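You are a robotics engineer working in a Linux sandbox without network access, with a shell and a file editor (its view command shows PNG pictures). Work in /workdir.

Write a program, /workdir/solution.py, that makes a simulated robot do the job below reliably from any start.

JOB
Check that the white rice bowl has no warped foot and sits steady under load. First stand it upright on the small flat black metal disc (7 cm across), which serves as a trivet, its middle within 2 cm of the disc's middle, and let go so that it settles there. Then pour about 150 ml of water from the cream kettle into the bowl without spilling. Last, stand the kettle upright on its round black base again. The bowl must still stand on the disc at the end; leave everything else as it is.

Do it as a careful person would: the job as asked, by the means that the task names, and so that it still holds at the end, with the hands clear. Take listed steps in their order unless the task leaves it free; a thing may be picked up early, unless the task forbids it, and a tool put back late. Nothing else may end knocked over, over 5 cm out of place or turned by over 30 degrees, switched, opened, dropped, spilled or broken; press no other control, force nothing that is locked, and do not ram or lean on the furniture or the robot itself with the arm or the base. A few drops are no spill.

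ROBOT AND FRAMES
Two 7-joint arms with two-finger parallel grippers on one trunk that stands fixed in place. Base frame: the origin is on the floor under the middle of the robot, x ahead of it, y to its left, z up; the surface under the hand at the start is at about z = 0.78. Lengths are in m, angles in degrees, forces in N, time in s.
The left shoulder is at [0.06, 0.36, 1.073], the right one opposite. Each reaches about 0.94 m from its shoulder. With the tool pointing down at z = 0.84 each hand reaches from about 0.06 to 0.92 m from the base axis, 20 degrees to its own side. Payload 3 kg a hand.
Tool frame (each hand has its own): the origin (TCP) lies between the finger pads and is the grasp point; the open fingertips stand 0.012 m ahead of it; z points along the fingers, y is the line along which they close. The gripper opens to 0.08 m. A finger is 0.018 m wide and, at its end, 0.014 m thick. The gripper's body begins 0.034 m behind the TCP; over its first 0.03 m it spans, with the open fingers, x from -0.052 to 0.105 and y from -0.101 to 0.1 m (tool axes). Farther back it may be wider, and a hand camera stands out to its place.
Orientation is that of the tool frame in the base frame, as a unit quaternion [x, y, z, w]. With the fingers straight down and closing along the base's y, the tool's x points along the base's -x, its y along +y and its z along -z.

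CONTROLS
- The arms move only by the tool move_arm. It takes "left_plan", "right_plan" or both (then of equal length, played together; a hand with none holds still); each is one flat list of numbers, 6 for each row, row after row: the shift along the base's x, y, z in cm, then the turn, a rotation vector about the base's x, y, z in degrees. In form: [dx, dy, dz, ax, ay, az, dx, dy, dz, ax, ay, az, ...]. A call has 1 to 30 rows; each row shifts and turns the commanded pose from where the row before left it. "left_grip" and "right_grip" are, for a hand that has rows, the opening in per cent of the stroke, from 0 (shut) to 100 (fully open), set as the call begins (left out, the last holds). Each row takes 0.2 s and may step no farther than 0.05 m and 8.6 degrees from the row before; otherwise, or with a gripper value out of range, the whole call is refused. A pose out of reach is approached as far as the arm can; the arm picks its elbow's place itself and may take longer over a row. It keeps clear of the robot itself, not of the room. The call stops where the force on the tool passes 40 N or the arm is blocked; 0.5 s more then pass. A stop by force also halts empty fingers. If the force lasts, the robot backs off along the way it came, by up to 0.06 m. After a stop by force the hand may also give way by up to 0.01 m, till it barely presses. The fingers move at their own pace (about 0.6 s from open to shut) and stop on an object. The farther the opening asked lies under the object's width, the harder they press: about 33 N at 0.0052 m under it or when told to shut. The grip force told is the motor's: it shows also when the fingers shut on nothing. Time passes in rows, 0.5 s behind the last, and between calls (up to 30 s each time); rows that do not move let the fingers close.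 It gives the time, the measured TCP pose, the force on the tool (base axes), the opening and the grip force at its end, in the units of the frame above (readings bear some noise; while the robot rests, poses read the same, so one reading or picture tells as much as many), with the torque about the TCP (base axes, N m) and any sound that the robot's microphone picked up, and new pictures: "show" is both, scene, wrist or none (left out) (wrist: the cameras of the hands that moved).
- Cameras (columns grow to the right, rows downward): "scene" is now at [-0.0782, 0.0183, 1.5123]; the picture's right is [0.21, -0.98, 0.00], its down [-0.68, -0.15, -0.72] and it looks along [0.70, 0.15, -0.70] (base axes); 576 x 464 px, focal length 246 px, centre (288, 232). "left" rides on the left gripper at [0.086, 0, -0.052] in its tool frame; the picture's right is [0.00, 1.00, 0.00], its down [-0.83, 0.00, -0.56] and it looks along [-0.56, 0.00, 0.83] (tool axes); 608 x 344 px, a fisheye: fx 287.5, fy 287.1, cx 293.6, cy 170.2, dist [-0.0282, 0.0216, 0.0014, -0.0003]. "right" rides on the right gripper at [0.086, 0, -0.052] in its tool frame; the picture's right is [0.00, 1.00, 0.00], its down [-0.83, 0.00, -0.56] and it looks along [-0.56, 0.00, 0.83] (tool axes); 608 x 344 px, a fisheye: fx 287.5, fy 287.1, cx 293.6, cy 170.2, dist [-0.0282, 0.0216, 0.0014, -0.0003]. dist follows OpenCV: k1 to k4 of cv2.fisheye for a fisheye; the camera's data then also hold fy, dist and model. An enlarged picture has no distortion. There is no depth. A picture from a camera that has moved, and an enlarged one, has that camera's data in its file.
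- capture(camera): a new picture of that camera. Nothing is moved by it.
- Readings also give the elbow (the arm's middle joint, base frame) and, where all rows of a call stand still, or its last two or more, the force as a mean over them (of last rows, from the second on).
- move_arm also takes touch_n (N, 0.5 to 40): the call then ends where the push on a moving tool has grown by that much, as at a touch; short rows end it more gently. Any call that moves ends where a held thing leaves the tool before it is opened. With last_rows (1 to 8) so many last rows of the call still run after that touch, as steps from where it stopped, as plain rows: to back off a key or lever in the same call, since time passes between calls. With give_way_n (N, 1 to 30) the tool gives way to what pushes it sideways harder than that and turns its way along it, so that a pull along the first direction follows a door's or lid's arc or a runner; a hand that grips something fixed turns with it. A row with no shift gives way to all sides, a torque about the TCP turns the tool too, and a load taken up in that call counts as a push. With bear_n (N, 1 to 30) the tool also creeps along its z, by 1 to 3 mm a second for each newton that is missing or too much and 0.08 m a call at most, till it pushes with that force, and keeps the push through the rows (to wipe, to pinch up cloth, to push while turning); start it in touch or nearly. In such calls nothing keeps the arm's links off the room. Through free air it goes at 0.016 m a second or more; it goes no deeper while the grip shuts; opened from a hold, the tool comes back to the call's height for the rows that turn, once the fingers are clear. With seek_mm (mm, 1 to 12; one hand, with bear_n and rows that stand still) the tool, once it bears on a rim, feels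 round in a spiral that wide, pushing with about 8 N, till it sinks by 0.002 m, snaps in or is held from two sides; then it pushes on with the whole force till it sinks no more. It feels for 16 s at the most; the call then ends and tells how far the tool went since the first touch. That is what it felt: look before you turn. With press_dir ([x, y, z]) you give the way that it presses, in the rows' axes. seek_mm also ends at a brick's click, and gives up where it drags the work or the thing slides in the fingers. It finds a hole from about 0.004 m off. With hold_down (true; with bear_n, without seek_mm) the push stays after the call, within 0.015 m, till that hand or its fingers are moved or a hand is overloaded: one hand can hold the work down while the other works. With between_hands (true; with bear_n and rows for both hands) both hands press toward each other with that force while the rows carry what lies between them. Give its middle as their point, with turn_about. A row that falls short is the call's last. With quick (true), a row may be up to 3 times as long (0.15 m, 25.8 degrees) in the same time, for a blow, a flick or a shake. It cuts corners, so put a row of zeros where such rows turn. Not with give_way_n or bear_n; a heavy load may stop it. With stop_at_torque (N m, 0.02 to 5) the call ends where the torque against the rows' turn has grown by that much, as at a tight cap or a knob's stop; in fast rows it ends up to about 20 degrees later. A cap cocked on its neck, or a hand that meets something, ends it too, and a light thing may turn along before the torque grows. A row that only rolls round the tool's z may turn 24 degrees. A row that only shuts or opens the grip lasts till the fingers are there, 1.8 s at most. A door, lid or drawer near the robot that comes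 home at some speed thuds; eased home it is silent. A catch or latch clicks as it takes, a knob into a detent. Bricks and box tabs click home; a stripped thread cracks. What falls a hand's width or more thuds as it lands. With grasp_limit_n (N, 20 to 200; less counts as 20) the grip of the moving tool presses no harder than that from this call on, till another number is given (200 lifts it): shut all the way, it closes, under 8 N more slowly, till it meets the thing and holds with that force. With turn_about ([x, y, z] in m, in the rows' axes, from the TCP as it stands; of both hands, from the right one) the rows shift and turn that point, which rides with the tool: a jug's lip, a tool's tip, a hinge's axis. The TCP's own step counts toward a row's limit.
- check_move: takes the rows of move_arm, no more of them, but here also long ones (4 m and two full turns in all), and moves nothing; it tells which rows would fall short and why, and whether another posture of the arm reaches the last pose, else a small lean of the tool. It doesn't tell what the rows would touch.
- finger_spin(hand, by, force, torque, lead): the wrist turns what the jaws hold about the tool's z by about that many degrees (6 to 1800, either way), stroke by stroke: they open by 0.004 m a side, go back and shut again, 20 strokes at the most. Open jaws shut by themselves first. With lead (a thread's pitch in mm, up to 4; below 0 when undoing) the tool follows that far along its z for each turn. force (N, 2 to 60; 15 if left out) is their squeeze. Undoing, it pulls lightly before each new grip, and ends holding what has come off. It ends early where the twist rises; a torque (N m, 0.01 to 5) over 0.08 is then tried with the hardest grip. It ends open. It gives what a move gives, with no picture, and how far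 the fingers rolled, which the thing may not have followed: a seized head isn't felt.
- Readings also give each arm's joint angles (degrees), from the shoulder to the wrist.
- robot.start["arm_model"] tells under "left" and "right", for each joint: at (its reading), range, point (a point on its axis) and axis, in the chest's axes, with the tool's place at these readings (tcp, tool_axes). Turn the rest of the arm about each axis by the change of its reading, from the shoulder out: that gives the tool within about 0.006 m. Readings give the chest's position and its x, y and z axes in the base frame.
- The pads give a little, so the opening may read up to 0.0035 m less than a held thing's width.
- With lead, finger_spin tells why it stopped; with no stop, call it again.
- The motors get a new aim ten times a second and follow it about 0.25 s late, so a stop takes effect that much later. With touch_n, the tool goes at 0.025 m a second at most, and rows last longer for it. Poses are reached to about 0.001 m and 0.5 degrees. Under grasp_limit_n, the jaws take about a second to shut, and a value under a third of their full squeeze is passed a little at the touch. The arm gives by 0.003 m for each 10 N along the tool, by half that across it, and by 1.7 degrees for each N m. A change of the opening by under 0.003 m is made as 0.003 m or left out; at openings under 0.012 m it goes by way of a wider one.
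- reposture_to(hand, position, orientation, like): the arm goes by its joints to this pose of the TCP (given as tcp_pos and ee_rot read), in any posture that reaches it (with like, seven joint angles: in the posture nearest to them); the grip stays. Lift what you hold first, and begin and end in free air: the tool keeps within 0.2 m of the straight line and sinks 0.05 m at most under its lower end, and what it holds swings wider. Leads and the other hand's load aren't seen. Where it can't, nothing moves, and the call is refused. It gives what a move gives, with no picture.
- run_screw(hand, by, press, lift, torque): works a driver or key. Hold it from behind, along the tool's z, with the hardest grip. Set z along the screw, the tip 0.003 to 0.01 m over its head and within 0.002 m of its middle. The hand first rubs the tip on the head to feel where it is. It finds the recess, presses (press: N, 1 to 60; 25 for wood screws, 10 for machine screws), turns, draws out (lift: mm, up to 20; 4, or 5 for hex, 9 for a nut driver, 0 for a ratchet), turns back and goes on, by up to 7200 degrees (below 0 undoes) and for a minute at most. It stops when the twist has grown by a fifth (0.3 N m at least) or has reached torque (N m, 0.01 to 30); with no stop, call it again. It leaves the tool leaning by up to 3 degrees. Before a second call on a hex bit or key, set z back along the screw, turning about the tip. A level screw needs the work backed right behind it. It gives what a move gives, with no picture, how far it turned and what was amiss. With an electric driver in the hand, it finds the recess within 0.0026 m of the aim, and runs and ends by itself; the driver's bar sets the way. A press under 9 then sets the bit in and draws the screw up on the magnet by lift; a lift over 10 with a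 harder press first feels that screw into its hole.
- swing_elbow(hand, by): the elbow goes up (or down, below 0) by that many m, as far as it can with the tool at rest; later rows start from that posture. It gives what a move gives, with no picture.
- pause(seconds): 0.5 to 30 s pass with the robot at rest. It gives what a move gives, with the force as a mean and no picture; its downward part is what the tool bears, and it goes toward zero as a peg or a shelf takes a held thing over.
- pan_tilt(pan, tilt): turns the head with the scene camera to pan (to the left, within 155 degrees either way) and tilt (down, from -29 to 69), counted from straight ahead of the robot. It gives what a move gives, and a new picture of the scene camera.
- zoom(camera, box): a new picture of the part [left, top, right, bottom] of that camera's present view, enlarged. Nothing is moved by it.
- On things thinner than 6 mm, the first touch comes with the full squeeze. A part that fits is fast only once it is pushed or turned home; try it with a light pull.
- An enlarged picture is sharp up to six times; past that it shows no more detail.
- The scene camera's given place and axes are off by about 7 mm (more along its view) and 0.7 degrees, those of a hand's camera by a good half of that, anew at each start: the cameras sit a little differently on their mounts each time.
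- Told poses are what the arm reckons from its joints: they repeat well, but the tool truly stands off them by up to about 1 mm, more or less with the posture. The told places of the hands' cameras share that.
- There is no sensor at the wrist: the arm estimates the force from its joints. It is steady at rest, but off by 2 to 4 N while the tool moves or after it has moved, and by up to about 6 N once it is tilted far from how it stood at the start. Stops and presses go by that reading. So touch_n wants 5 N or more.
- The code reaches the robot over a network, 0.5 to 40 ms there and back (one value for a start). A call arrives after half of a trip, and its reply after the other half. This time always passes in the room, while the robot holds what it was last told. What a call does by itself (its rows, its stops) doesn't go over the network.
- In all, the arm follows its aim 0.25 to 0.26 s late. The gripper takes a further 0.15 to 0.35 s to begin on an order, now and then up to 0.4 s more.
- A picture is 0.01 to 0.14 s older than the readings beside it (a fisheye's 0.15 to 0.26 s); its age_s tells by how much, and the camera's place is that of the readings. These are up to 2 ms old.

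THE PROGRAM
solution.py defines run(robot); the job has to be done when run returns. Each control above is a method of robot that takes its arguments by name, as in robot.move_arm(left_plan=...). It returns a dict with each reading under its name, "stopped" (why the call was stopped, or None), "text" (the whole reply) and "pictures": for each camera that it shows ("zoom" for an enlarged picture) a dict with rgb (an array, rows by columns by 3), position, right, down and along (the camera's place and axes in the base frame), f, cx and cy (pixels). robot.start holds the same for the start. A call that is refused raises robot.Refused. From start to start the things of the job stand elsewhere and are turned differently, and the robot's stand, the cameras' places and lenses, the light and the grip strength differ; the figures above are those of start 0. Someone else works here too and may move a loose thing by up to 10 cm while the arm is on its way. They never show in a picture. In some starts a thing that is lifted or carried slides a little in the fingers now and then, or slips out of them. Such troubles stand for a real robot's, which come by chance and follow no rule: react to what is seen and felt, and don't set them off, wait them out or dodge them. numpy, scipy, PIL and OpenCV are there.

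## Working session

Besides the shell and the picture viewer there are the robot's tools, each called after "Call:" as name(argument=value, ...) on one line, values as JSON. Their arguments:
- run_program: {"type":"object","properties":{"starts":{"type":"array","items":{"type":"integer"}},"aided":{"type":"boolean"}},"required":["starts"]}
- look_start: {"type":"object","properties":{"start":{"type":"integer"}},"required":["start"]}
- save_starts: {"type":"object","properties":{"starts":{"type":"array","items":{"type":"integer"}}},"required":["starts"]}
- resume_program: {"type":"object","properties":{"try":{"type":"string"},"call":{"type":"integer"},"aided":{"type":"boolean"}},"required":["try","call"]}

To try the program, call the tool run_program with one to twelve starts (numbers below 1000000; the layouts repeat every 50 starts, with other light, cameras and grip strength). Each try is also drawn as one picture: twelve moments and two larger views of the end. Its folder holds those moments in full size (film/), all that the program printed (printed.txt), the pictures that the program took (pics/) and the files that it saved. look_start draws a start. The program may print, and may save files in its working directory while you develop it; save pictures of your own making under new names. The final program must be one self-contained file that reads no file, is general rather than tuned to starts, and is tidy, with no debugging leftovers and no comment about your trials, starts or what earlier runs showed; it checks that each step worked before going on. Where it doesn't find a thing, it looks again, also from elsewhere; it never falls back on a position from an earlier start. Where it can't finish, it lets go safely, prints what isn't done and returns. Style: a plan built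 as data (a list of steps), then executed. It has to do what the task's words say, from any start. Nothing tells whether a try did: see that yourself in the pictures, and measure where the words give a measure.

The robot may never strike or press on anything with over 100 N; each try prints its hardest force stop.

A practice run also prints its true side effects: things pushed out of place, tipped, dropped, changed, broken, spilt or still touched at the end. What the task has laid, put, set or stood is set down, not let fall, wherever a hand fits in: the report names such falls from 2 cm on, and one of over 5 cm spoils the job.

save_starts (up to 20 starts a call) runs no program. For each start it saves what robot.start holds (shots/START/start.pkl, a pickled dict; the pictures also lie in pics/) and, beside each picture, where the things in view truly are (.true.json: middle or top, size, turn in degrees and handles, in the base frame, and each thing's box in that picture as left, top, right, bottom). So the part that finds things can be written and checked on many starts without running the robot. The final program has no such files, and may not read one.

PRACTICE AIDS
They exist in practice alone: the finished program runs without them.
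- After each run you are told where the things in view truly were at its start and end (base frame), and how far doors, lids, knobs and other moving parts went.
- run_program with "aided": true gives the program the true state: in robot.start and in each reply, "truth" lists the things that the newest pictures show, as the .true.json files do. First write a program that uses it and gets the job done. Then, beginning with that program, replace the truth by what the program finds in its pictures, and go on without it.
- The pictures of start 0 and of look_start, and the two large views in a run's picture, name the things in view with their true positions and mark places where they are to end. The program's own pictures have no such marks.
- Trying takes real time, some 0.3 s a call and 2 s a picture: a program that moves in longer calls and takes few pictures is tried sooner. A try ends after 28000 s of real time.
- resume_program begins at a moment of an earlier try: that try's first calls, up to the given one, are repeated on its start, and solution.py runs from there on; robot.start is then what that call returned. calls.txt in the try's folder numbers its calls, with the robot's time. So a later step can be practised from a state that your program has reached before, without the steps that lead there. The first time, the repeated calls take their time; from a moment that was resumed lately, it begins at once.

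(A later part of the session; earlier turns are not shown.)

```bash
cd /workdir; cat src/d_things.py src/c_camera.py
```

```text
# ---------------------------------------------------------------- how the things look
# Each model is given about the middle of the thing's foot, the kettle's with its spout along x.

POOL = np.array([(0.024, 0.054, 5), (0.0348, 0.045, 26), (0.0466, 0.033, 88), (0.0514, 0.0275, 129),
                 (0.0546, 0.0216, 180), (0.0585, 0.012, 272)]).T    # radius, depth under the rim, ml
HANDLE = [(-0.068, 0, 0.178), (-0.1, 0, 0.181), (-0.113, 0, 0.173), (-0.121, 0, 0.162),
          (-0.126, 0, 0.065), (-0.117, 0, 0.0515), (-0.105, 0, 0.044), (-0.084, 0, 0.04)]
SWITCH = np.array([(0.107, -0.013, 0.022), (0.1255, -0.013, 0.021), (0.1255, 0.013, 0.021),
                   (0.107, 0.013, 0.022)]) @ spin(2, 120).T


def pads_model(eye):
    """The dark pads of the open fingers, in the tool frame."""
    corners = np.array([(0.009, 0.0405, 0.0089), (0.009, 0.0495, 0.0089), (0.009, 0.0495, -0.0056),
                        (0.009, 0.0396, -0.0146), (0.009, 0.0346, -0.0146)])
    return [(edge(corners * (1, side, 1), 30, eye, (0.009, 0.04 * side, -0.005)), "bright", 0.4) for side in (1, -1)]


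def bowl_model(eye):
    """Bluer inside than the counter, with a bright band for a rim."""
    outer, inner = circle(0.0652, 0.062, eye, 50), circle(0.0615, 0.061, eye, 50)
    return [(outer, "warm", 0.04), (outer, "bright", -0.08), (inner, "bright", 0.08)]


def disc_model(eye):
    return [(silhouette([(0.034, 0.007), (0.0347, 0.0127), (0.004, DISC_HEIGHT)], eye, 50), "bright", 0.5)]


def base_model(eye):
    """The front of the base, which a kettle on it does not hide."""
    outline = silhouette([(0.09, -0.016), (0.09, 0.005)], eye, 70)
    return [(where(outline, lambda p: p @ unit(eye * (1, 1, 0)) > -0.02), "bright", 0.5)]


def kettle_model(eye):
    """Both sides of the handle, the flanks, the lid, the black band round the foot and the switch."""
    bar, along = polyline(HANDLE, 36)
    across = unit(np.cross(along, bar - eye))
    body = silhouette([(0.08, 0.02), (0.061, 0.19)], eye, 70)
    return [((bar + 0.012 * across, across), "bright", 0.3), ((bar - 0.012 * across, -across), "bright", 0.3),
            (where(body, lambda p: abs(p[:, 2] - 0.105) < 0.078), "warm", -0.1),
            (silhouette([(0.0595, 0.1978), (0.045, 0.2035), (0.02, 0.208)], eye, 50), "bright", 0.3),
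            (where(circle(0.08, 0.02, eye, 60), lambda p: p @ unit(eye * (1, 1, 0)) > 0.04), "bright", -0.4),
            (edge(SWITCH, 30, eye, SWITCH.mean(0)), "bright", 0.3)]


def mount_error(picture, tool):
    """How far a hand camera sits from its told place (tool frame), by where it sees its own fingers."""
    p, R = tool
    seen, _, quality = fit(picture, pads_model, lambda *shift: (p - vectors(*shift) @ R.T, R), [0.012] * 3)
    return (p - seen) @ R if quality > 0.4 else np.zeros(3)


# Each thing's model, the least match that counts, and the height and radius of a ball round it.
LOOKS = {"bowl": (bowl_model, 0.27, 0.055, 0.08), "disc": (disc_model, 0.48, 0.01, 0.06),
         "base": (base_model, 0.35, 0.0, 0.11), "kettle": (kettle_model, 0.3, 0.11, 0.15)}


def best_match(name, picture, place, reach, depth=0, tip=0, yaw=0, turn=0):
    """The pose of a thing within reach of the place, and how well it matches. It may also be nearer
    or farther by depth, tipped by tip, and turned from yaw by turn."""
    model, _, height, _ = LOOKS[name]
    view = unit(place + height * UP - picture.eye)

    def pose(dx, dy, along, about_x, about_y, by):
        R = spin(0, about_x) @ spin(1, about_y) @ spin(2, yaw + by)
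        return place + vectors(dx, dy, height) + np.multiply.outer(along, view) - height * R[..., 2], R
    return fit(picture, model, pose, [reach, reach, depth, tip, tip, turn])


def best_of(matches):
    return max(matches, key=lambda match: match[2])


def accepted(name, match, visible=1.0):
    p, R, quality = match
    if quality < visible * LOOKS[name][1]:
        raise Trouble(f"the {name} is not where it should be")
    return p, R


def locate(name, picture, place, reach, visible=1.0, **freedom):
    return accepted(name, best_match(name, picture, place, reach, **freedom), visible)


def held_bowl(picture, tool, roll):
    """The pose of the bowl in the hand whose camera took the picture. It may have swung or slid."""
    wall, axes = pinch_pose(np.zeros(3), 0, roll)

    def pose(swung, leaning, dx, dy, dz):
        R = tool[1] @ spin(1, swung) @ spin(0, leaning) @ axes.T
        return tool[0] + vectors(dx, dy, dz + 0.007) @ tool[1].T - R @ wall, R
    match = fit(picture, bowl_model, pose, [20, 4, 0.007, 0.002, 0.013], (0.002, 0.001, 0.0007))
    return accepted("bowl", match, 0.8)


def held_kettle(picture, tool, quick=False):
    """How the kettle hangs in the hand whose camera took the picture: its pose in the tool frame."""
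    def pose(lean, slide, swivel, roll, dy, dz):
        p, R = hooked_kettle(lean, slide, swivel, roll)
        return tool[0] + (p + vectors(0.0, dy, dz)) @ tool[1].T, tool[1] @ R
    spans = [22, 0.045, 10] + ([0, 0, 0] if quick else [8, 0.004, 0.006])
    match = best_of(fit(picture, kettle_model, pose, spans) for _ in range(1 if quick else 3))
    p, R = accepted("kettle", match, 0.35 if quick else 0.5)
    return (p - tool[0]) @ tool[1], tool[1].T @ R


def water_in(picture, bowl):
    """The ml in a bowl at that pose, by the width of the bluer pool in it."""
    axis = bowl[1][:, 2]
    rim = bowl[0] + BOWL_HEIGHT * axis
    warm, red = (picture.read(layer, rim + ring(0.057, 0, 90)) for layer in ("warm", "red"))
    covered = (picture.layers["warm"] > np.nanpercentile(warm, 25) + 0.1) | (
        picture.layers["red"] < np.nanpercentile(red, 60) - 0.7)
    picture.layers["pool"] = np.where(cv2.dilate(np.uint8(covered), np.ones((7, 7))), np.nan,
                                      cv2.GaussianBlur(picture.layers["warm"], (0, 0), 1.2))

    def votes(radius, dx, dy, width):
        centre = rim + 0.035 * (axis - UP) + vectors(dx, dy, 0.0) - np.interp(radius, *POOL[:2])[:, None] * axis
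        outer, inner = (centre[:, None] + ring(1, 0, 90) * (radius + d)[:, None, None] for d in (width, -width))
        rays = picture.eye - outer
        through = outer + rays * ((rim - outer) @ axis / (rays @ axis))[..., None]
        step = np.tanh((picture.read("pool", outer) - picture.read("pool", inner)) / 0.04)
        return np.where(np.linalg.norm(through - rim, axis=-1) < 0.06, step, np.nan)

    def match(*pool):
        both = np.concatenate([votes(*pool, width) for width in (0.001, 0.0025)], 1)
        return np.nansum(both, 1) / np.maximum(np.isfinite(both).sum(1), 60)

    if np.isfinite(votes(np.array([0.052]), 0.0, 0.0, 0.001)).mean() < 0.2:
        raise Trouble("the inside of the bowl is hidden")
    best, quality = search(match, [POOL[0, [0, -1]], (-0.0015, 0.0015), (-0.0015, 0.0015)], 100, 6)
    return np.interp(best[0], POOL[0], POOL[2]) if quality > 0.35 else 0.0


# Where, seen along x, a thing shows (1) or does not show (-1) a kind of colour.
SIGNS = {
    "bowl": [("pale", 1, ring(0.048, 0.058, 10)), ("pale", 1, ring(0.02, 0.05, 4)),
             ("pale", -1, ring(0.088, 0.05, 14))],
    "disc": [("dark", 1, ring(0.02, 0.014, 8)), ("dark", -1, ring(0.052, 0.008, 14))],
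    "kettle": [("cream", 1, np.concatenate([ring(0.03, z, 4) for z in (0.04, 0.08, 0.12)])),
               ("cream", -1, np.array([(0, y, z) for y in (-0.095, 0.095) for z in (0.06, 0.14)])),
               ("dark", 1, ring(0.085, 0.015, 12)[4:9]), ("dark", 1, ring(0.03, 0.215, 5))],
    "urn": [("dark", 1, ring(0.11, 0.02, 18)[6:13]), ("dark", 1, ring(0.11, 0.07, 18)[6:13]),
            ("dark", -1, ring(0.15, 0.0, 18)[6:13]), ("dark", -1, ring(0.11, 0.14, 18)[7:12])]}


class Overview:
    """A picture of the whole counter, sorted by colour against the counter's own."""
    CORNER, CELL = np.array([0.26, -0.7, TABLE]), 0.008

    def __init__(self, picture):
        self.picture = picture
        self.grid = self.CORNER + self.CELL * vectors(*np.indices((90, 190)), 0)
        counter = {name: np.nanmedian(picture.read(name, self.grid[10:60, 50:140])) for name in picture.layers}
        bright = picture.layers["bright"] / counter["bright"]
        warm, green = (picture.layers[name] - counter[name] for name in ("warm", "green"))
        cream = (bright > 0.55) & (abs(warm - 0.27) < 0.17) & (abs(green) < 0.1)
        kinds = {"dark": bright < 0.45, "cream": cream,
                 "pale": (bright > 0.7) & (abs(warm + 0.11) < 0.088) & (abs(green) < 0.04),
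                 "plain": (abs(bright - 1) < 0.25) & (np.hypot(warm, green) < 0.06),
                 "coloured": (np.hypot(warm, 1.5 * green) > 0.25) & ~cream}
        picture.layers.update({name: np.float32(mask) for name, mask in kinds.items()})

    def candidates(self, name, count=3):
        """The places on the counter that look most like the thing's foot, best first."""
        places = self.grid[:, :165].reshape(-1, 3)
        facing = spin(2, bearing(places - self.picture.eye)).swapaxes(1, 2)
        score = sum(sign * np.nan_to_num(self.picture.read(kind, places[:, None] + points @ facing)).mean(1)
                    for kind, sign, points in SIGNS[name])
        for _ in range(count):
            best = places[score.argmax()]
            near = np.linalg.norm(places - best, axis=1) < 0.06
            yield places[near & (score > score.max() - 0.1)].mean(0)
            score[near] = -9

    def clutter(self):
        """Distance function of the coloured things of about a mug's height."""
        taken = np.all([self.picture.read("coloured", self.grid + z * UP) > 0.5 for z in (0.02, 0.06)], 0)
        on_counter = np.maximum.accumulate(self.picture.read("plain", self.grid) > 0.9)
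        free = distance_transform_edt(~(taken & on_counter)) * self.CELL

        def beside(x, y):
            cells = [(x - self.CORNER[0]) / self.CELL, (y - self.CORNER[1]) / self.CELL]
            return map_coordinates(free, cells, order=1, mode="nearest")
        return prism(beside, TABLE + 0.1)
# ---------------------------------------------------------------- pictures and outline fitting

class Picture:
    """A picture whose layers are read at points in space."""

    def __init__(self, data, shift=0):
        self.data = data
        self.eye = np.array(data["position"]) + shift
        self.axes = np.array([data["right"], data["down"], data["along"]])
        rgb = cv2.GaussianBlur(np.asarray(data["rgb"], np.float32), (0, 0), 0.6)
        grey, logs = rgb.mean(2), np.log(cv2.GaussianBlur(rgb, (0, 0), 0.8) + 20)
        self.layers = {"bright": grey / np.percentile(grey, 80), "red": logs[..., 0],
                       "warm": logs[..., 0] - logs[..., 2], "green": logs[..., 1] - logs[..., ::2].mean(2)}

    def project(self, points):
        data = self.data
        x, y, z = np.moveaxis((points - self.eye) @ self.axes.T, -1, 0)
        if data.get("model") == "fisheye":
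            out = np.hypot(x, y) + 1e-9
            angle = np.arctan2(out, z)
            scale = angle * np.polyval([*data["dist"][::-1], 1], angle ** 2) / out
        else:
            scale = 1 / np.maximum(z, 1e-3)
        return data["cx"] + data["f"] * x * scale, data["cy"] + data.get("fy", data["f"]) * y * scale

    def read(self, layer, points):
        """The layer's value at each point; NaN outside the picture."""
        u, v = self.project(points)
        return map_coordinates(self.layers[layer], [v, u], order=1, cval=np.nan)

    def box(self, centre, radius):
        """The part of the picture that holds a ball."""
        u, v = self.project(centre)
        half = radius * self.data["f"] / ((centre - self.eye) @ self.axes[2])
        height, width = self.layers["bright"].shape
        box = np.clip([u - 1.25 * half, v - half, u + 1.25 * half, v + half], 0, [width, height] * 2)
        return [int(edge) for edge in box]


def polyline(corners, count):
    """Evenly spaced points along a line through the corners, and its direction at them."""
    corners = np.array(corners, float)
    run = np.concatenate([[0], np.cumsum(np.linalg.norm(np.diff(corners, axis=0), axis=1))])
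    at = (np.arange(count) + 0.5) / count * run[-1]
    before, after = (np.stack([np.interp(at + d, run, c) for c in corners.T], 1) for d in (-5e-4, 5e-4))
    return (before + after) / 2, after - before


def edge(corners, count, eye, inside):
    """Points along a line, and the normals that lead away from the inside as the eye sees it."""
    points, tangents = polyline(corners, count)
    normals = unit(np.cross(tangents, points - eye))
    return points, normals * np.sign((normals * (points - inside)).sum(1, keepdims=True))


def circle(radius, z, eye, count):
    return edge(ring(radius, z, 60)[np.arange(61) % 60], count, eye, z * UP)


def silhouette(profile, eye, count):
    """The outline of a convex round body, given as (radius, height) pairs."""
    points = np.concatenate([ring(r, z, 60) for r, z in profile])
    view = unit(points.mean(0) - eye)
    across = np.linalg.svd(view[None])[2][1:]
    flat = (points - eye) @ across.T / ((points - eye) @ view)[:, None]
    hull = cv2.convexHull(np.float32(1000 * flat), returnPoints=False)[:, 0]
    return edge(points[np.append(hull, hull[0])], count, eye, points.mean(0))


def where(outline, keep):
    chosen = keep(outline[0])
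    return outline[0][chosen], outline[1][chosen]


def fit(picture, model, pose, spans, widths=(0.005, 0.002, 0.0007)):
    """Lays a model on a picture, from coarse to fine. model(eye) lists (outline, layer, step of the
    layer along the normals); pose(*offsets) places it, for offsets within the spans. Returns the
    best pose and how well it matches, up to 1."""
    spans = np.array(spans, float)
    best, reach, free = 0 * spans, spans, np.count_nonzero(spans)
    for width in widths:
        p, R = pose(*best)
        eye = (picture.eye - p) @ R
        edges = model(eye)
        width = max(width, 1.3 * np.linalg.norm(eye) / picture.data["f"])

        def placed(points, offsets):
            p, R = pose(*offsets)
            return p[..., None, :] + points @ R.swapaxes(-1, -2)

        def match(*offsets):
            votes = np.concatenate([np.tanh((picture.read(layer, placed(points + width * normals, offsets))
                                             - picture.read(layer, placed(points - width * normals, offsets))) / step)
                                    for (points, normals), layer, step in edges], 1)
            return np.nansum(votes, 1) / np.maximum(np.isfinite(votes).sum(1), 0.6 * votes.shape[1])

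        bounds = np.stack([np.maximum(best - reach, -spans), np.minimum(best + reach, spans)], 1)
        best, quality = search(match, bounds, 50 * free, 3 * free + 4, best)
        # The next round keeps each offset to where it moves the outline by a few widths.
        rays = unit(placed(edges[0][0][0], (best + np.vstack([0 * spans, np.diag(spans)])).T) - picture.eye)
        moved = np.linalg.norm(rays[1:] - rays[0], axis=-1).mean(1) * np.linalg.norm(eye)
        reach = spans / np.maximum(moved / (2 * width), 1)
    return (*pose(*best), quality)
```

```bash
cd /workdir; cat src/a_geometry.py src/b_arm.py; cat dev/shim.py; cat dev/x8.py; cat dev/ed.py
```

```text
"""Stand the rice bowl on the trivet, pour 150 ml of water into it, put the kettle back.

Lengths are in m and angles in degrees, in the base frame unless a tool frame is named.
A pose is a pair (position, rotation matrix); most helpers also take stacks of them.
"""
from collections import namedtuple
from contextlib import suppress
from types import SimpleNamespace

import cv2
import numpy as np
from scipy.ndimage import distance_transform_edt, map_coordinates
from scipy.spatial.transform import Rotation

TABLE = 0.78
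UP = np.array([0.0, 0.0, 1.0])
HANDS = ("left", "right")
OTHER = {"left": "right", "right": "left"}
SIDE = {"left": 1, "right": -1}

BOWL_RADIUS, BOWL_HEIGHT = 0.065, 0.063
PINCH_RADIUS, PINCH_HEIGHT, PINCH_DIP = 0.0585, 0.049, 73
DISC_HEIGHT = 0.0165
SEAT = TABLE + 0.016                            # height of the kettle's foot on its base
KNOB_OUT, KNOB_HEIGHT = 0.013, 0.224            # from the middle of the kettle's foot
HOOK_OUT, HOOK_HEIGHT = 0.102, 0.105
LIP = np.array([0.0775, 0.0, 0.184])
BAR, BAR_IN_HAND = np.array([-0.125, 0.0, 0.113]), np.array([0.009, 0.0, -0.019])
WEDGED = 9.5                                    # how far the upright kettle leans forward in the hand
RANDOM = np.random.default_rng(0)


class Trouble(Exception):
    """A step cannot be finished."""


class OutOfReach(Trouble):
    """The hand ended short of its aim."""


# ---------------------------------------------------------------- geometry

def heading(angle):
    a = np.radians(angle)
    return np.stack([np.cos(a), np.sin(a), np.zeros_like(a)], -1)


def bearing(v):
    return np.degrees(np.arctan2(v[..., 1], v[..., 0]))


def wrap(angle):
    return (angle + 180) % 360 - 180


def spin(axis, angle):
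    a = np.radians(angle)
    i, j = (axis + 1) % 3, (axis + 2) % 3
    R = np.zeros(np.shape(a) + (3, 3))
    R[..., axis, axis] = 1
    R[..., i, i] = R[..., j, j] = np.cos(a)
    R[..., j, i], R[..., i, j] = np.sin(a), -np.sin(a)
    return R


def tool_axes(yaw, dip, roll=0):
    """Fingers toward yaw and dip below level; at roll 0 the camera is on top."""
    level = np.array([[0.0, 0.0, 1.0], [0.0, -1.0, 0.0], [1.0, 0.0, 0.0]])
    return spin(2, yaw) @ spin(1, dip) @ level @ spin(2, roll)


def at_height(place, z):
    return np.array([place[0], place[1], z])


def raised(pose, by):
    return pose[0] + by * UP, pose[1]


def backed(pose, by):
    return pose[0] - by * pose[1][..., 2], pose[1]


def apart(a, b):
    return np.hypot(a[0] - b[0], a[1] - b[1])


def unlike(a, b):
    """The distance between two poses, with a radian counted as 0.1 m."""
    return np.linalg.norm(a[0] - b[0]) + 0.1 * Rotation.from_matrix(a[1] @ b[1].T).magnitude()


def tilt(R):
    return np.degrees(np.arccos(np.minimum(R[..., 2, 2], 1)))


def dip_of(R):
    return np.degrees(np.arctan2(-R[2, 2], R[2, 0]))


def unit(v):
    return v / np.linalg.norm(v, axis=-1, keepdims=True)


def swing(a, b):
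    """The least rotation that takes the direction a to the direction b, if they are near."""
    return Rotation.from_rotvec(np.cross(unit(a), unit(b))).as_matrix()


def vectors(*parts):
    return np.stack(np.broadcast_arrays(*parts), -1)


def ring(radius, z, count):
    return radius * heading(np.arange(count) * 360 / count) + z * UP


def home_pose(hand):
    """High up at the arm's own side, out of the head's view of the counter."""
    return np.array([0.32, 0.52 * SIDE[hand], 1.28]), tool_axes(0, 90, 180)


def pinch_pose(foot, yaw, roll):
    """Fingers astride the wall of a bowl, on the side opposite yaw."""
    return foot + PINCH_HEIGHT * UP - PINCH_RADIUS * heading(yaw), tool_axes(yaw, PINCH_DIP, roll)


def knob_pose(foot, spout, yaw, dip):
    """Fingers round the lid's knob of a kettle whose spout points that way."""
    return foot + KNOB_HEIGHT * UP + KNOB_OUT * heading(spout), tool_axes(yaw, dip, 180)


def hook_pose(foot, spout):
    """Level fingers that shut round the handle, with its bar caught behind the pads."""
    return foot + HOOK_HEIGHT * UP - HOOK_OUT * heading(spout), tool_axes(spout, 0)


def hooked_kettle(lean, slide=0.0, swivel=0.0, roll=0.0):
    """The pose of the hooked kettle in the tool frame."""
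    R = tool_axes(0, -lean, roll).swapaxes(-1, -2) @ spin(2, swivel)
    return BAR_IN_HAND - R @ BAR - R[..., 2] * np.asarray(slide)[..., None], R


def usual_hang(dip):
    """The hooked kettle swings back in the hand in two stages as the hand tips forward."""
    return hooked_kettle(np.interp(dip, [57, 71, 81, 94], [WEDGED, -4, -4, -17]))


def pour_pose(bowl, yaw, dip, hang):
    """The lip a little short of the bowl's middle, as low as the kettle's foot allows."""
    R = tool_axes(yaw, dip)
    z = TABLE + np.interp(tilt(R @ hang[1]), [45, 55, 70, 78], [0.2, 0.16, 0.132, 0.12])
    return vectors(bowl[0], bowl[1], z) - 0.026 * heading(yaw) - R @ (hang[0] + hang[1] @ LIP), R
# ---------------------------------------------------------------- arm model and route planning

def rods(*parts):
    """Balls (centres, radii) along rods given as (one end, other end, radius, count)."""
    centres = [a + (b - a) * s for a, b, _, n in parts for s in np.linspace(0, 1, n)]
    return np.stack(centres, -2), np.array([r for _, _, r, n in parts for _ in range(n)])


def tool_rods(*parts):
    return rods(*[(np.array(a), np.array(b), r, n) for a, b, r, n in parts])


GRIPPER = (((0, 0, -0.215), (0, 0, -0.11), 0.05, 3), ((-0.05, 0, -0.125), (0.05, 0, -0.125), 0.04, 2),
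           ((0, -0.075, -0.066), (0, 0.075, -0.066), 0.034, 5), ((0.09, 0, -0.06), (0.09, 0, -0.06), 0.028, 1))
PALM = tool_rods(*GRIPPER)
OPEN_HAND = tool_rods(*GRIPPER, ((0, -0.04, -0.005), (0, 0.04, -0.005), 0.018, 2))


def kettle_in_hand(dip):
    p, R = usual_hang(dip)
    parts = [((0, 0, 0.075), (0, 0, 0.135), 0.07, 2), ((-0.06, 0.1, 0.02), (0.013, 0, 0.21), 0.02, 2),
             *zip(ring(0.065, 0.015, 6), ring(0.048, 0.185, 6), [0.02] * 6, [2] * 6)]
    return tool_rods(*GRIPPER, *[(p + R @ a, p + R @ b, r, n) for a, b, r, n in parts])


def bowl_in_hand(roll):
    p, R = pinch_pose(np.zeros(3), 0, roll)
    return tool_rods(*GRIPPER, *[((c - p) @ R, (c - p) @ R, 0.02, 1) for c in ring(0.047, 0.055, 8)])


class Arm:
    """Kinematics of one arm, for many postures (rad) at once."""

    def __init__(self, start, hand):
        model = start["arm_model"][hand]
        chest, origin = np.array(start["chest axes"]).T, np.array(start["chest position"])
        axes = np.array(model["axis"]) @ chest.T
        self.hand = hand
        self.zero = np.radians(model["at"])
        self.low, self.high = np.radians(model["range"]).T
        self.low[[3, 5]] = np.radians([27, -5])     # short of a straight elbow and a straight wrist
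        self.points = np.array(model["point"]) @ chest.T + origin
        self.span = np.linalg.norm(np.diff(self.points[[1, 3, 5]], axis=0), axis=1).sum()
        self.axes = axes / np.linalg.norm(axes, axis=1, keepdims=True)
        self.tcp = np.array(model["tcp"]) @ chest.T + origin
        self.tool = Rotation.from_matrix(chest @ np.array(model["tool_axes"]).T).as_matrix()

    def forward(self, q):
        """The tool's pose, and a point and the direction of each joint's axis."""
        R, shift = np.eye(3), np.zeros(q.shape[:-1] + (3,))
        points, axes = [], []
        for i, (point, axis) in enumerate(zip(self.points, self.axes)):
            points.append(R @ point + shift)
            K, turn = np.cross(np.eye(3), axis), (q[..., i] - self.zero[i])[..., None, None]
            R = R @ (np.eye(3) + np.sin(turn) * K + (1 - np.cos(turn)) * (K @ K))
            shift = points[-1] - R @ point
            axes.append(R @ axis)
        return R @ self.tcp + shift, R @ self.tool, np.stack(points, -2), np.stack(axes, -2)

    def toward(self, q, p, R):
        """One least-motion step toward the pose, and how far off the tool was before it."""
        tcp, tool, points, axes = self.forward(q)
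        error = np.concatenate([p - tcp, 0.3 * Rotation.from_matrix(R @ tool.swapaxes(1, 2)).as_rotvec()], 1)
        J = np.concatenate([np.cross(axes, tcp[:, None] - points), 0.3 * axes], 2)
        step = (J @ np.linalg.solve(J.swapaxes(1, 2) @ J + 2e-5 * np.eye(6), error[..., None]))[..., 0]
        step *= np.minimum(1, 0.4 / (np.abs(step).max(1, keepdims=True) + 1e-9))
        return np.clip(q + step, self.low, self.high), np.linalg.norm(error, axis=1)

    def glide(self, q, pose):
        """The postures along a straight move to the pose, and the worst miss on the way."""
        p0, R0 = self.forward(q)[:2]
        turn = Rotation.from_matrix(pose[1] @ R0.swapaxes(1, 2)).as_rotvec()
        length = np.maximum(np.linalg.norm(pose[0] - p0, axis=1) / 0.07, np.linalg.norm(turn, axis=1) / 0.25)
        steps = int(np.quantile(length, 0.8)) + 1
        track, miss = [q], np.zeros(len(q))
        for s in np.arange(1, steps + 1) / steps:
            p, R = p0 + s * (pose[0] - p0), Rotation.from_rotvec(s * turn).as_matrix() @ R0
            for _ in range(3):
                q, error = self.toward(q, p, R)
            track.append(q)
            miss = np.maximum(miss, error)
        return np.array(track), miss

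    def balls(self, q, shape=OPEN_HAND):
        """Balls that cover the arm from the elbow to the wrist (ball 10), then the shape in its tool frame."""
        tcp, tool, points, axes = self.forward(q)
        elbow, hinge, wrist = points[..., 3, :], axes[..., 3, :], points[..., 5, :]
        fore = axes[..., 4, :] * np.sign(((wrist - elbow) * axes[..., 4, :]).sum(-1, keepdims=True))
        bulge = -SIDE[self.hand] * axes[..., 5, :]
        centres, radii = rods((points[..., 2, :], elbow, 0.075, 1),
                              (elbow - 0.05 * hinge, elbow + 0.05 * hinge, 0.075, 2),
                              (wrist - 0.36 * fore, wrist - 0.18 * fore, 0.065, 3),
                              (wrist - 0.18 * fore + 0.05 * bulge, wrist + 0.075 * bulge, 0.055, 4),
                              (wrist, wrist, 0.06, 1))
        held = tcp[..., None, :] + shape[0] @ tool.swapaxes(-1, -2)
        return np.concatenate([centres, held], -2), np.concatenate([radii, shape[1]])

    def obstacles(self, q):
        """Distance functions of the whole arm at rest, for the other one to keep clear of."""
        shoulder, elbow = self.forward(q)[2][[1, 3]]
        upper_arm = rods((shoulder - 0.2 * UP, shoulder, 0.1, 2), (shoulder, elbow, 0.08, 4))
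        return [cluster(self.balls(q)), cluster(upper_arm)]


def prism(beside, top):
    """Distance function of an upright body, from that of its outline on the counter."""
    def distance(points):
        out, over = beside(points[..., 0], points[..., 1]), points[..., 2] - top
        return np.where((out > 0) & (over > 0), np.hypot(out, over), np.maximum(out, over))
    return distance


def post(place, radius, top):
    return prism(lambda x, y: np.hypot(x - place[0], y - place[1]) - radius, top)


def block(low, high):
    """Distance function of a box."""
    def distance(points):
        out = np.maximum(np.array(low) - points, points - np.array(high))
        return np.linalg.norm(np.maximum(out, 0), axis=-1) + np.minimum(out.max(-1), 0)
    return distance


def cluster(balls):
    """Distance function of a set of balls."""
    centres, radii = balls[0].reshape(-1, 3), np.resize(balls[1], balls[0].size // 3)

    def distance(points):
        squares = (points ** 2).sum(-1)[..., None] + (centres ** 2).sum(-1) - 2 * points @ centres.T
        return (np.sqrt(np.maximum(squares, 0)) - radii).min(-1)
    return distance


COUNTER = block((0.24, -2, 0), (2, 2, TABLE - 0.01))
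KEEP_OUT = [block((0.98, -2, 0), (2, 2, 3)),                  # the wall behind the counter
            block((0.6, 0.49, 0), (2, 2, TABLE + 0.28)),      # the corner with the microwave
            post((-0.15, 0.0), 0.1, 2.0)]                     # the robot's own neck


class Trial:
    """Many variants of one arm's route, simulated side by side. Margins are in m."""

    def __init__(self, arm, q, count):
        self.arm, self.q = arm, np.tile(q, (count, 1))
        self.margin, self.cost = np.ones(count), np.zeros(count)

    def through(self, poses, shape, obstacles):
        arm = self.arm
        for pose in poses:
            track, miss = arm.glide(self.q, pose)
            centres, radii = arm.balls(track[1:], shape)
            gaps = [(distance(centres) - radii).min((0, 2)) for distance in obstacles]
            own = post(arm.points[1], 0.08, arm.points[1][2] + 0.09)(centres[:, :, 8:]) - radii[8:]
            room = np.minimum(track[1:] - arm.low, arm.high - track[1:]).min((0, 2))
            slack = arm.span - np.linalg.norm(centres[:, :, 10] - arm.points[1], axis=-1).max(0)
            jumps = np.abs(np.diff(track, axis=0))
            margins = np.array([*gaps, own.min((0, 2)), room / 7, 1.5 * slack - 0.01,
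                                (0.6 - jumps.max((0, 2))) / 4, 0.06 - 20 * miss])
            self.margin = np.minimum(self.margin, margins.min(0))
            self.cost += (np.maximum(1 - margins / 0.05, 0) ** 3).sum(0) + 0.004 * np.linalg.norm(jumps, axis=2).sum(0)
            self.q = track[-1]


def search(rate, bounds, count, rounds, guess=None):
    """The parameters within the bounds that rate best, and their rating (differential evolution)."""
    low, high = np.array(bounds, float).T
    x = RANDOM.uniform(low, high, (3 * count, len(low)))
    if guess is not None:
        x[0] = guess
    scores = rate(*x.T)
    for k in range(rounds):
        elite = np.argsort(-scores)[:count // 6]
        a, b, c = x[RANDOM.choice(elite, (3, count))]
        new = np.clip(a + 0.6 * (b - c) + RANDOM.normal(0, 0.04 * 0.75 ** k, a.shape) * (high - low), low, high)
        x, scores = np.vstack([x[elite], new]), np.concatenate([scores[elite], rate(*new.T)])
    return x[scores.argmax()], scores.max()


# ---- development shim: logs pictures, fits and truth
import pickle, sys, time
class Spy:
    def __init__(s, robot): s.r=robot; s.n=0; s.start=robot.start; s.Refused=robot.Refused; s.T={}; s.last=robot.start; s.log=[]; s.job=None; s.free={'rice bowl':1,'kettle':1}; s.note(robot.start)
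    def note(s, rep):
        if 'left_tcp_pos' in rep: s.last=rep
        if s.job and s.job.load: s.free[{'bowl':'rice bowl','kettle':'kettle'}[s.job.load]]=0
        for t in rep.get('truth') or []:
            if 'centre' not in t or t['name']=='mug': continue
            n=t['name']; old=s.T.get(n)
            if old and n in ('rice bowl','burner cap','kettle base','sponge') and s.free.get(n,1) and np.linalg.norm(np.subtract(t['centre'],old['centre']))>0.006:
                print('MOVED',n,old['centre'],t['centre'],'call',s.n,'t',s.last['t'],np.round([np.linalg.norm(np.subtract(s.last[h+'_tcp_pos'],t['centre'])) for h in HANDS],2))
            if n=='rice bowl' and s.job and s.job.load!='bowl': s.free[n]=1
            s.T[n]=t
    def __getattr__(s, name):
        def call(**k):
            rep=getattr(s.r,name)(**k); s.n+=1
            s.note(rep)
            if rep.get('sound'): print('SOUND',s.n,rep['sound'])
            if rep.get('stopped') and 'as was asked' not in rep['stopped']: print('STOP',s.n,rep['stopped'])
            if name=='move_arm' and 'out of reach' in rep['text']: print('SHORT',s.n,[l[:200] for l in rep['text'].split('\n') if 'out of reach' in l],[rep[h+'_joint angles'] for h in HANDS if h+'_plan' in k])
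            if k.get('touch_n')==12: print('seat',rep['stopped'] and 'touch',[rep[h+'_ft_force'][2] for h in HANDS if h+'_plan' in k],end='; ')
            return rep
        return call
def record(tag,pic,**k):
    if not hasattr(pic,'rec'): pic.rec=dict(pic.data); pic.rec['rgb']=np.asarray(pic.data['rgb'])
    f=sys._getframe(2); names=[]
    while f: names.append(f.f_code.co_name); f=f.f_back
    line='/'.join(n for n in names[::-1] if hasattr(Job,n))
    SPY.log.append(dict(tag=tag,line=line,pic=pic.rec,eye=pic.eye,axes=pic.axes,T=dict(SPY.T),call=SPY.n,rd={k:v for k,v in SPY.last.items() if k not in('pictures','truth','text','arm_model')},**k))
_fit=fit
def fit(picture,model,pose,spans,*a):
    r=_fit(picture,model,pose,spans,*a)
    if model is not pads_model: record(model.__name__[:-6],picture,result=r,guess=pose(*np.zeros(len(spans))),spans=list(spans))
    return r
_water=water_in
def water_in(picture,bowl):
    v=None
    try: v=_water(picture,bowl); return v
    finally: record('water',picture,result=v,guess=bowl)
_best=best_way
def best_way(rig,scene,route,*a,**k):
    r=_best(rig,scene,route,*a,**k); NOTES.append((SPY.n,route.__name__,r.hand,np.round([v for n,v in vars(r).items() if n!='hand'],2).tolist())); return r
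NOTES=[]
_init=Job.__init__
def _new(self,robot): _init(self,robot); SPY.job=self
Job.__init__=_new
def _timed(name,step):
    def f(job):
        NOTES.append((SPY.n,step.__name__,SPY.last['t']))
        if step.__name__==globals().get('STOP_AT'): raise SystemExit
        return step(job)
    return f
PLAN=[(n,_timed(n,s),w) for n,s,w in PLAN]
_run=run
def run(robot):
    global SPY
    SPY=Spy(robot)
    try: _run(SPY)
    except SystemExit: pass
    finally:
        pickle.dump(dict(log=SPY.log,notes=NOTES,T=SPY.T,start={k:v for k,v in robot.start.items()}),open('log.pkl','wb')); print('end t',SPY.last['t'],'calls',SPY.n)
# fault injection: drop the bowl mid-carry once; trouble in the middle of the first pour
FAULTS={'drop':1,'pour':1}
_go=Job.go
def go(self,*poses,**o):
    if self.load=='bowl' and FAULTS['drop'] and len(poses)==2:
        FAULTS['drop']=0; _go(self,poses[0],**o); self.rig.grip(self.hand,30); self.rig.move(self.hand,raised(self.rig.pose(self.hand),0.03)); self.rig.grip(self.hand,0); print('dropped',self.rig.opening(self.hand)); return _go(self,poses[1],**o)
    return _go(self,*poses,**o)
Job.go=go
_gauge=Job.gauge
def gauge(self):
    v=_gauge(self)
    if v>60 and FAULTS['pour']: FAULTS['pour']=0; raise Trouble('injected')
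    return v
Job.gauge=gauge
def sub(f,a,b):
    f='/workdir/'+f; s=open(f).read(); assert a in s,(f,a); open(f,'w').write(s.replace(a,b,1))
def between(f,a,b,new):
    f='/workdir/'+f; s=open(f).read(); i=s.index(a); j=s.index(b,i) if b else len(s); open(f,'w').write(s[:i]+new+s[j:])
A,B,C,D,E,F,G='src/a_geometry.py src/b_arm.py src/c_camera.py src/d_things.py src/e_rig.py src/f_routes.py src/g_job.py'.split()
```

```bash
cd /workdir; ls runs | tail -25; cat dev/x9.py; for r in runs/04[345]*; do echo == $r; head -50 $r/printed.txt | cut -c1-220; done; cat dev/hb.py | head -50
```

```text
036_start134
036_start135
036_start136
036_start138
036_start139
037_start113
037_start133
038_start113
039_start113
040_start102
040_start125
041_start121
041_start156
041_start159
041_start163
041_start171
041_start175
042_start40
042_start41
042_start42
042_start43
042_start44
043_start44
044_start44
045_start44
def run(robot):
    rig=Rig.__new__(Rig); rig.robot=robot; rig.readings=robot.start; h='right'
    rig.play(h,np.zeros((2,6)),show='both')
    T={t['name']:t for t in rig.readings['truth']}; p,R=rig.pose(h)
    print(rig.readings['t'],p,rig.opening(h),rig.readings[h+'_gripper_force'],[(n,T[n]['centre'],T[n]['tilt']) for n in('rice bowl','burner cap') if n in T])
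== runs/043_start44
31.9 [0.5289 0.1306 0.8611] 0.0048 33.0 [('rice bowl', [0.587, 0.116, 0.842], 2), ('burner cap', [0.35, 0.24, 0.788], 0)]
== runs/044_start44
34.0 [0.3968 0.1836 0.8586] 0.0046 33.3 [('rice bowl', [0.46, 0.191, 0.823], 1), ('burner cap', [0.35, 0.24, 0.788], 0)]
== runs/045_start44
36.1 [0.2711 0.2529 0.8603] 0.004 33.3 [('rice bowl', [0.328, 0.284, 0.828], 2), ('burner cap', [0.346, 0.241, 0.788], 0)]
exec(open('/workdir/dev/an.py').read())
import os
if not os.path.exists('/tmp/hb.pkl'):
    S=[]
    for pat in ['028','030','033','034','035','036','037','040']:
        for d in sorted(glob.glob(f'/workdir/runs/{pat}*')):
            for e in fits(os.path.basename(d)):
                if 'over_disc' in e['line'] and 'true' in e:
                    h=min(HANDS,key=lambda h:np.linalg.norm(np.subtract(e['rd'][h+'_tcp_pos'],e['pic']['position']))); T=tool(e['rd'],h)
                    roll=min((90,-90),key=lambda r:np.linalg.norm(T[1]@pinch_pose(np.zeros(3),0,r)[1].T-e['guess'][1]))
                    S.append(dict(run=e['run'],i=e['i'],pic=e['pic'],eye=e['eye'],axes=e['axes'],tool=T,roll=roll,true=e['true'],tilt=e['tilt'],guess=e['guess'],result=e['result']))
    pickle.dump(S,open('/tmp/hb.pkl','wb'))
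S=pickle.load(open('/tmp/hb.pkl','rb'))
for s in S: s['P']=Lazy(s['pic'],s['eye'],s['axes'])
def report(f,verbose=True):
    out=[]
    for s in S:
        p,R,q=f(s); err=1000*(p+R@(0.0315*UP)-s['true']); out.append((np.linalg.norm(err),abs(tilt(R)-s['tilt']),q))
        if verbose and (out[-1][0]>5 or out[-1][1]>3.5 or q<0.25): print(s['run'],s['i'],err.round(),'tilt %.1f/%d q%.2f'%(tilt(R),s['tilt'],q))
    o=np.array(out); print(len(o),'err mean/max %.1f %.1f'%(o[:,0].mean(),o[:,0].max()),'tilt %.1f %.1f'%(o[:,1].mean(),o[:,1].max()),'q min/med %.2f %.2f'%(o[:,2].min(),np.median(o[:,2])))
```

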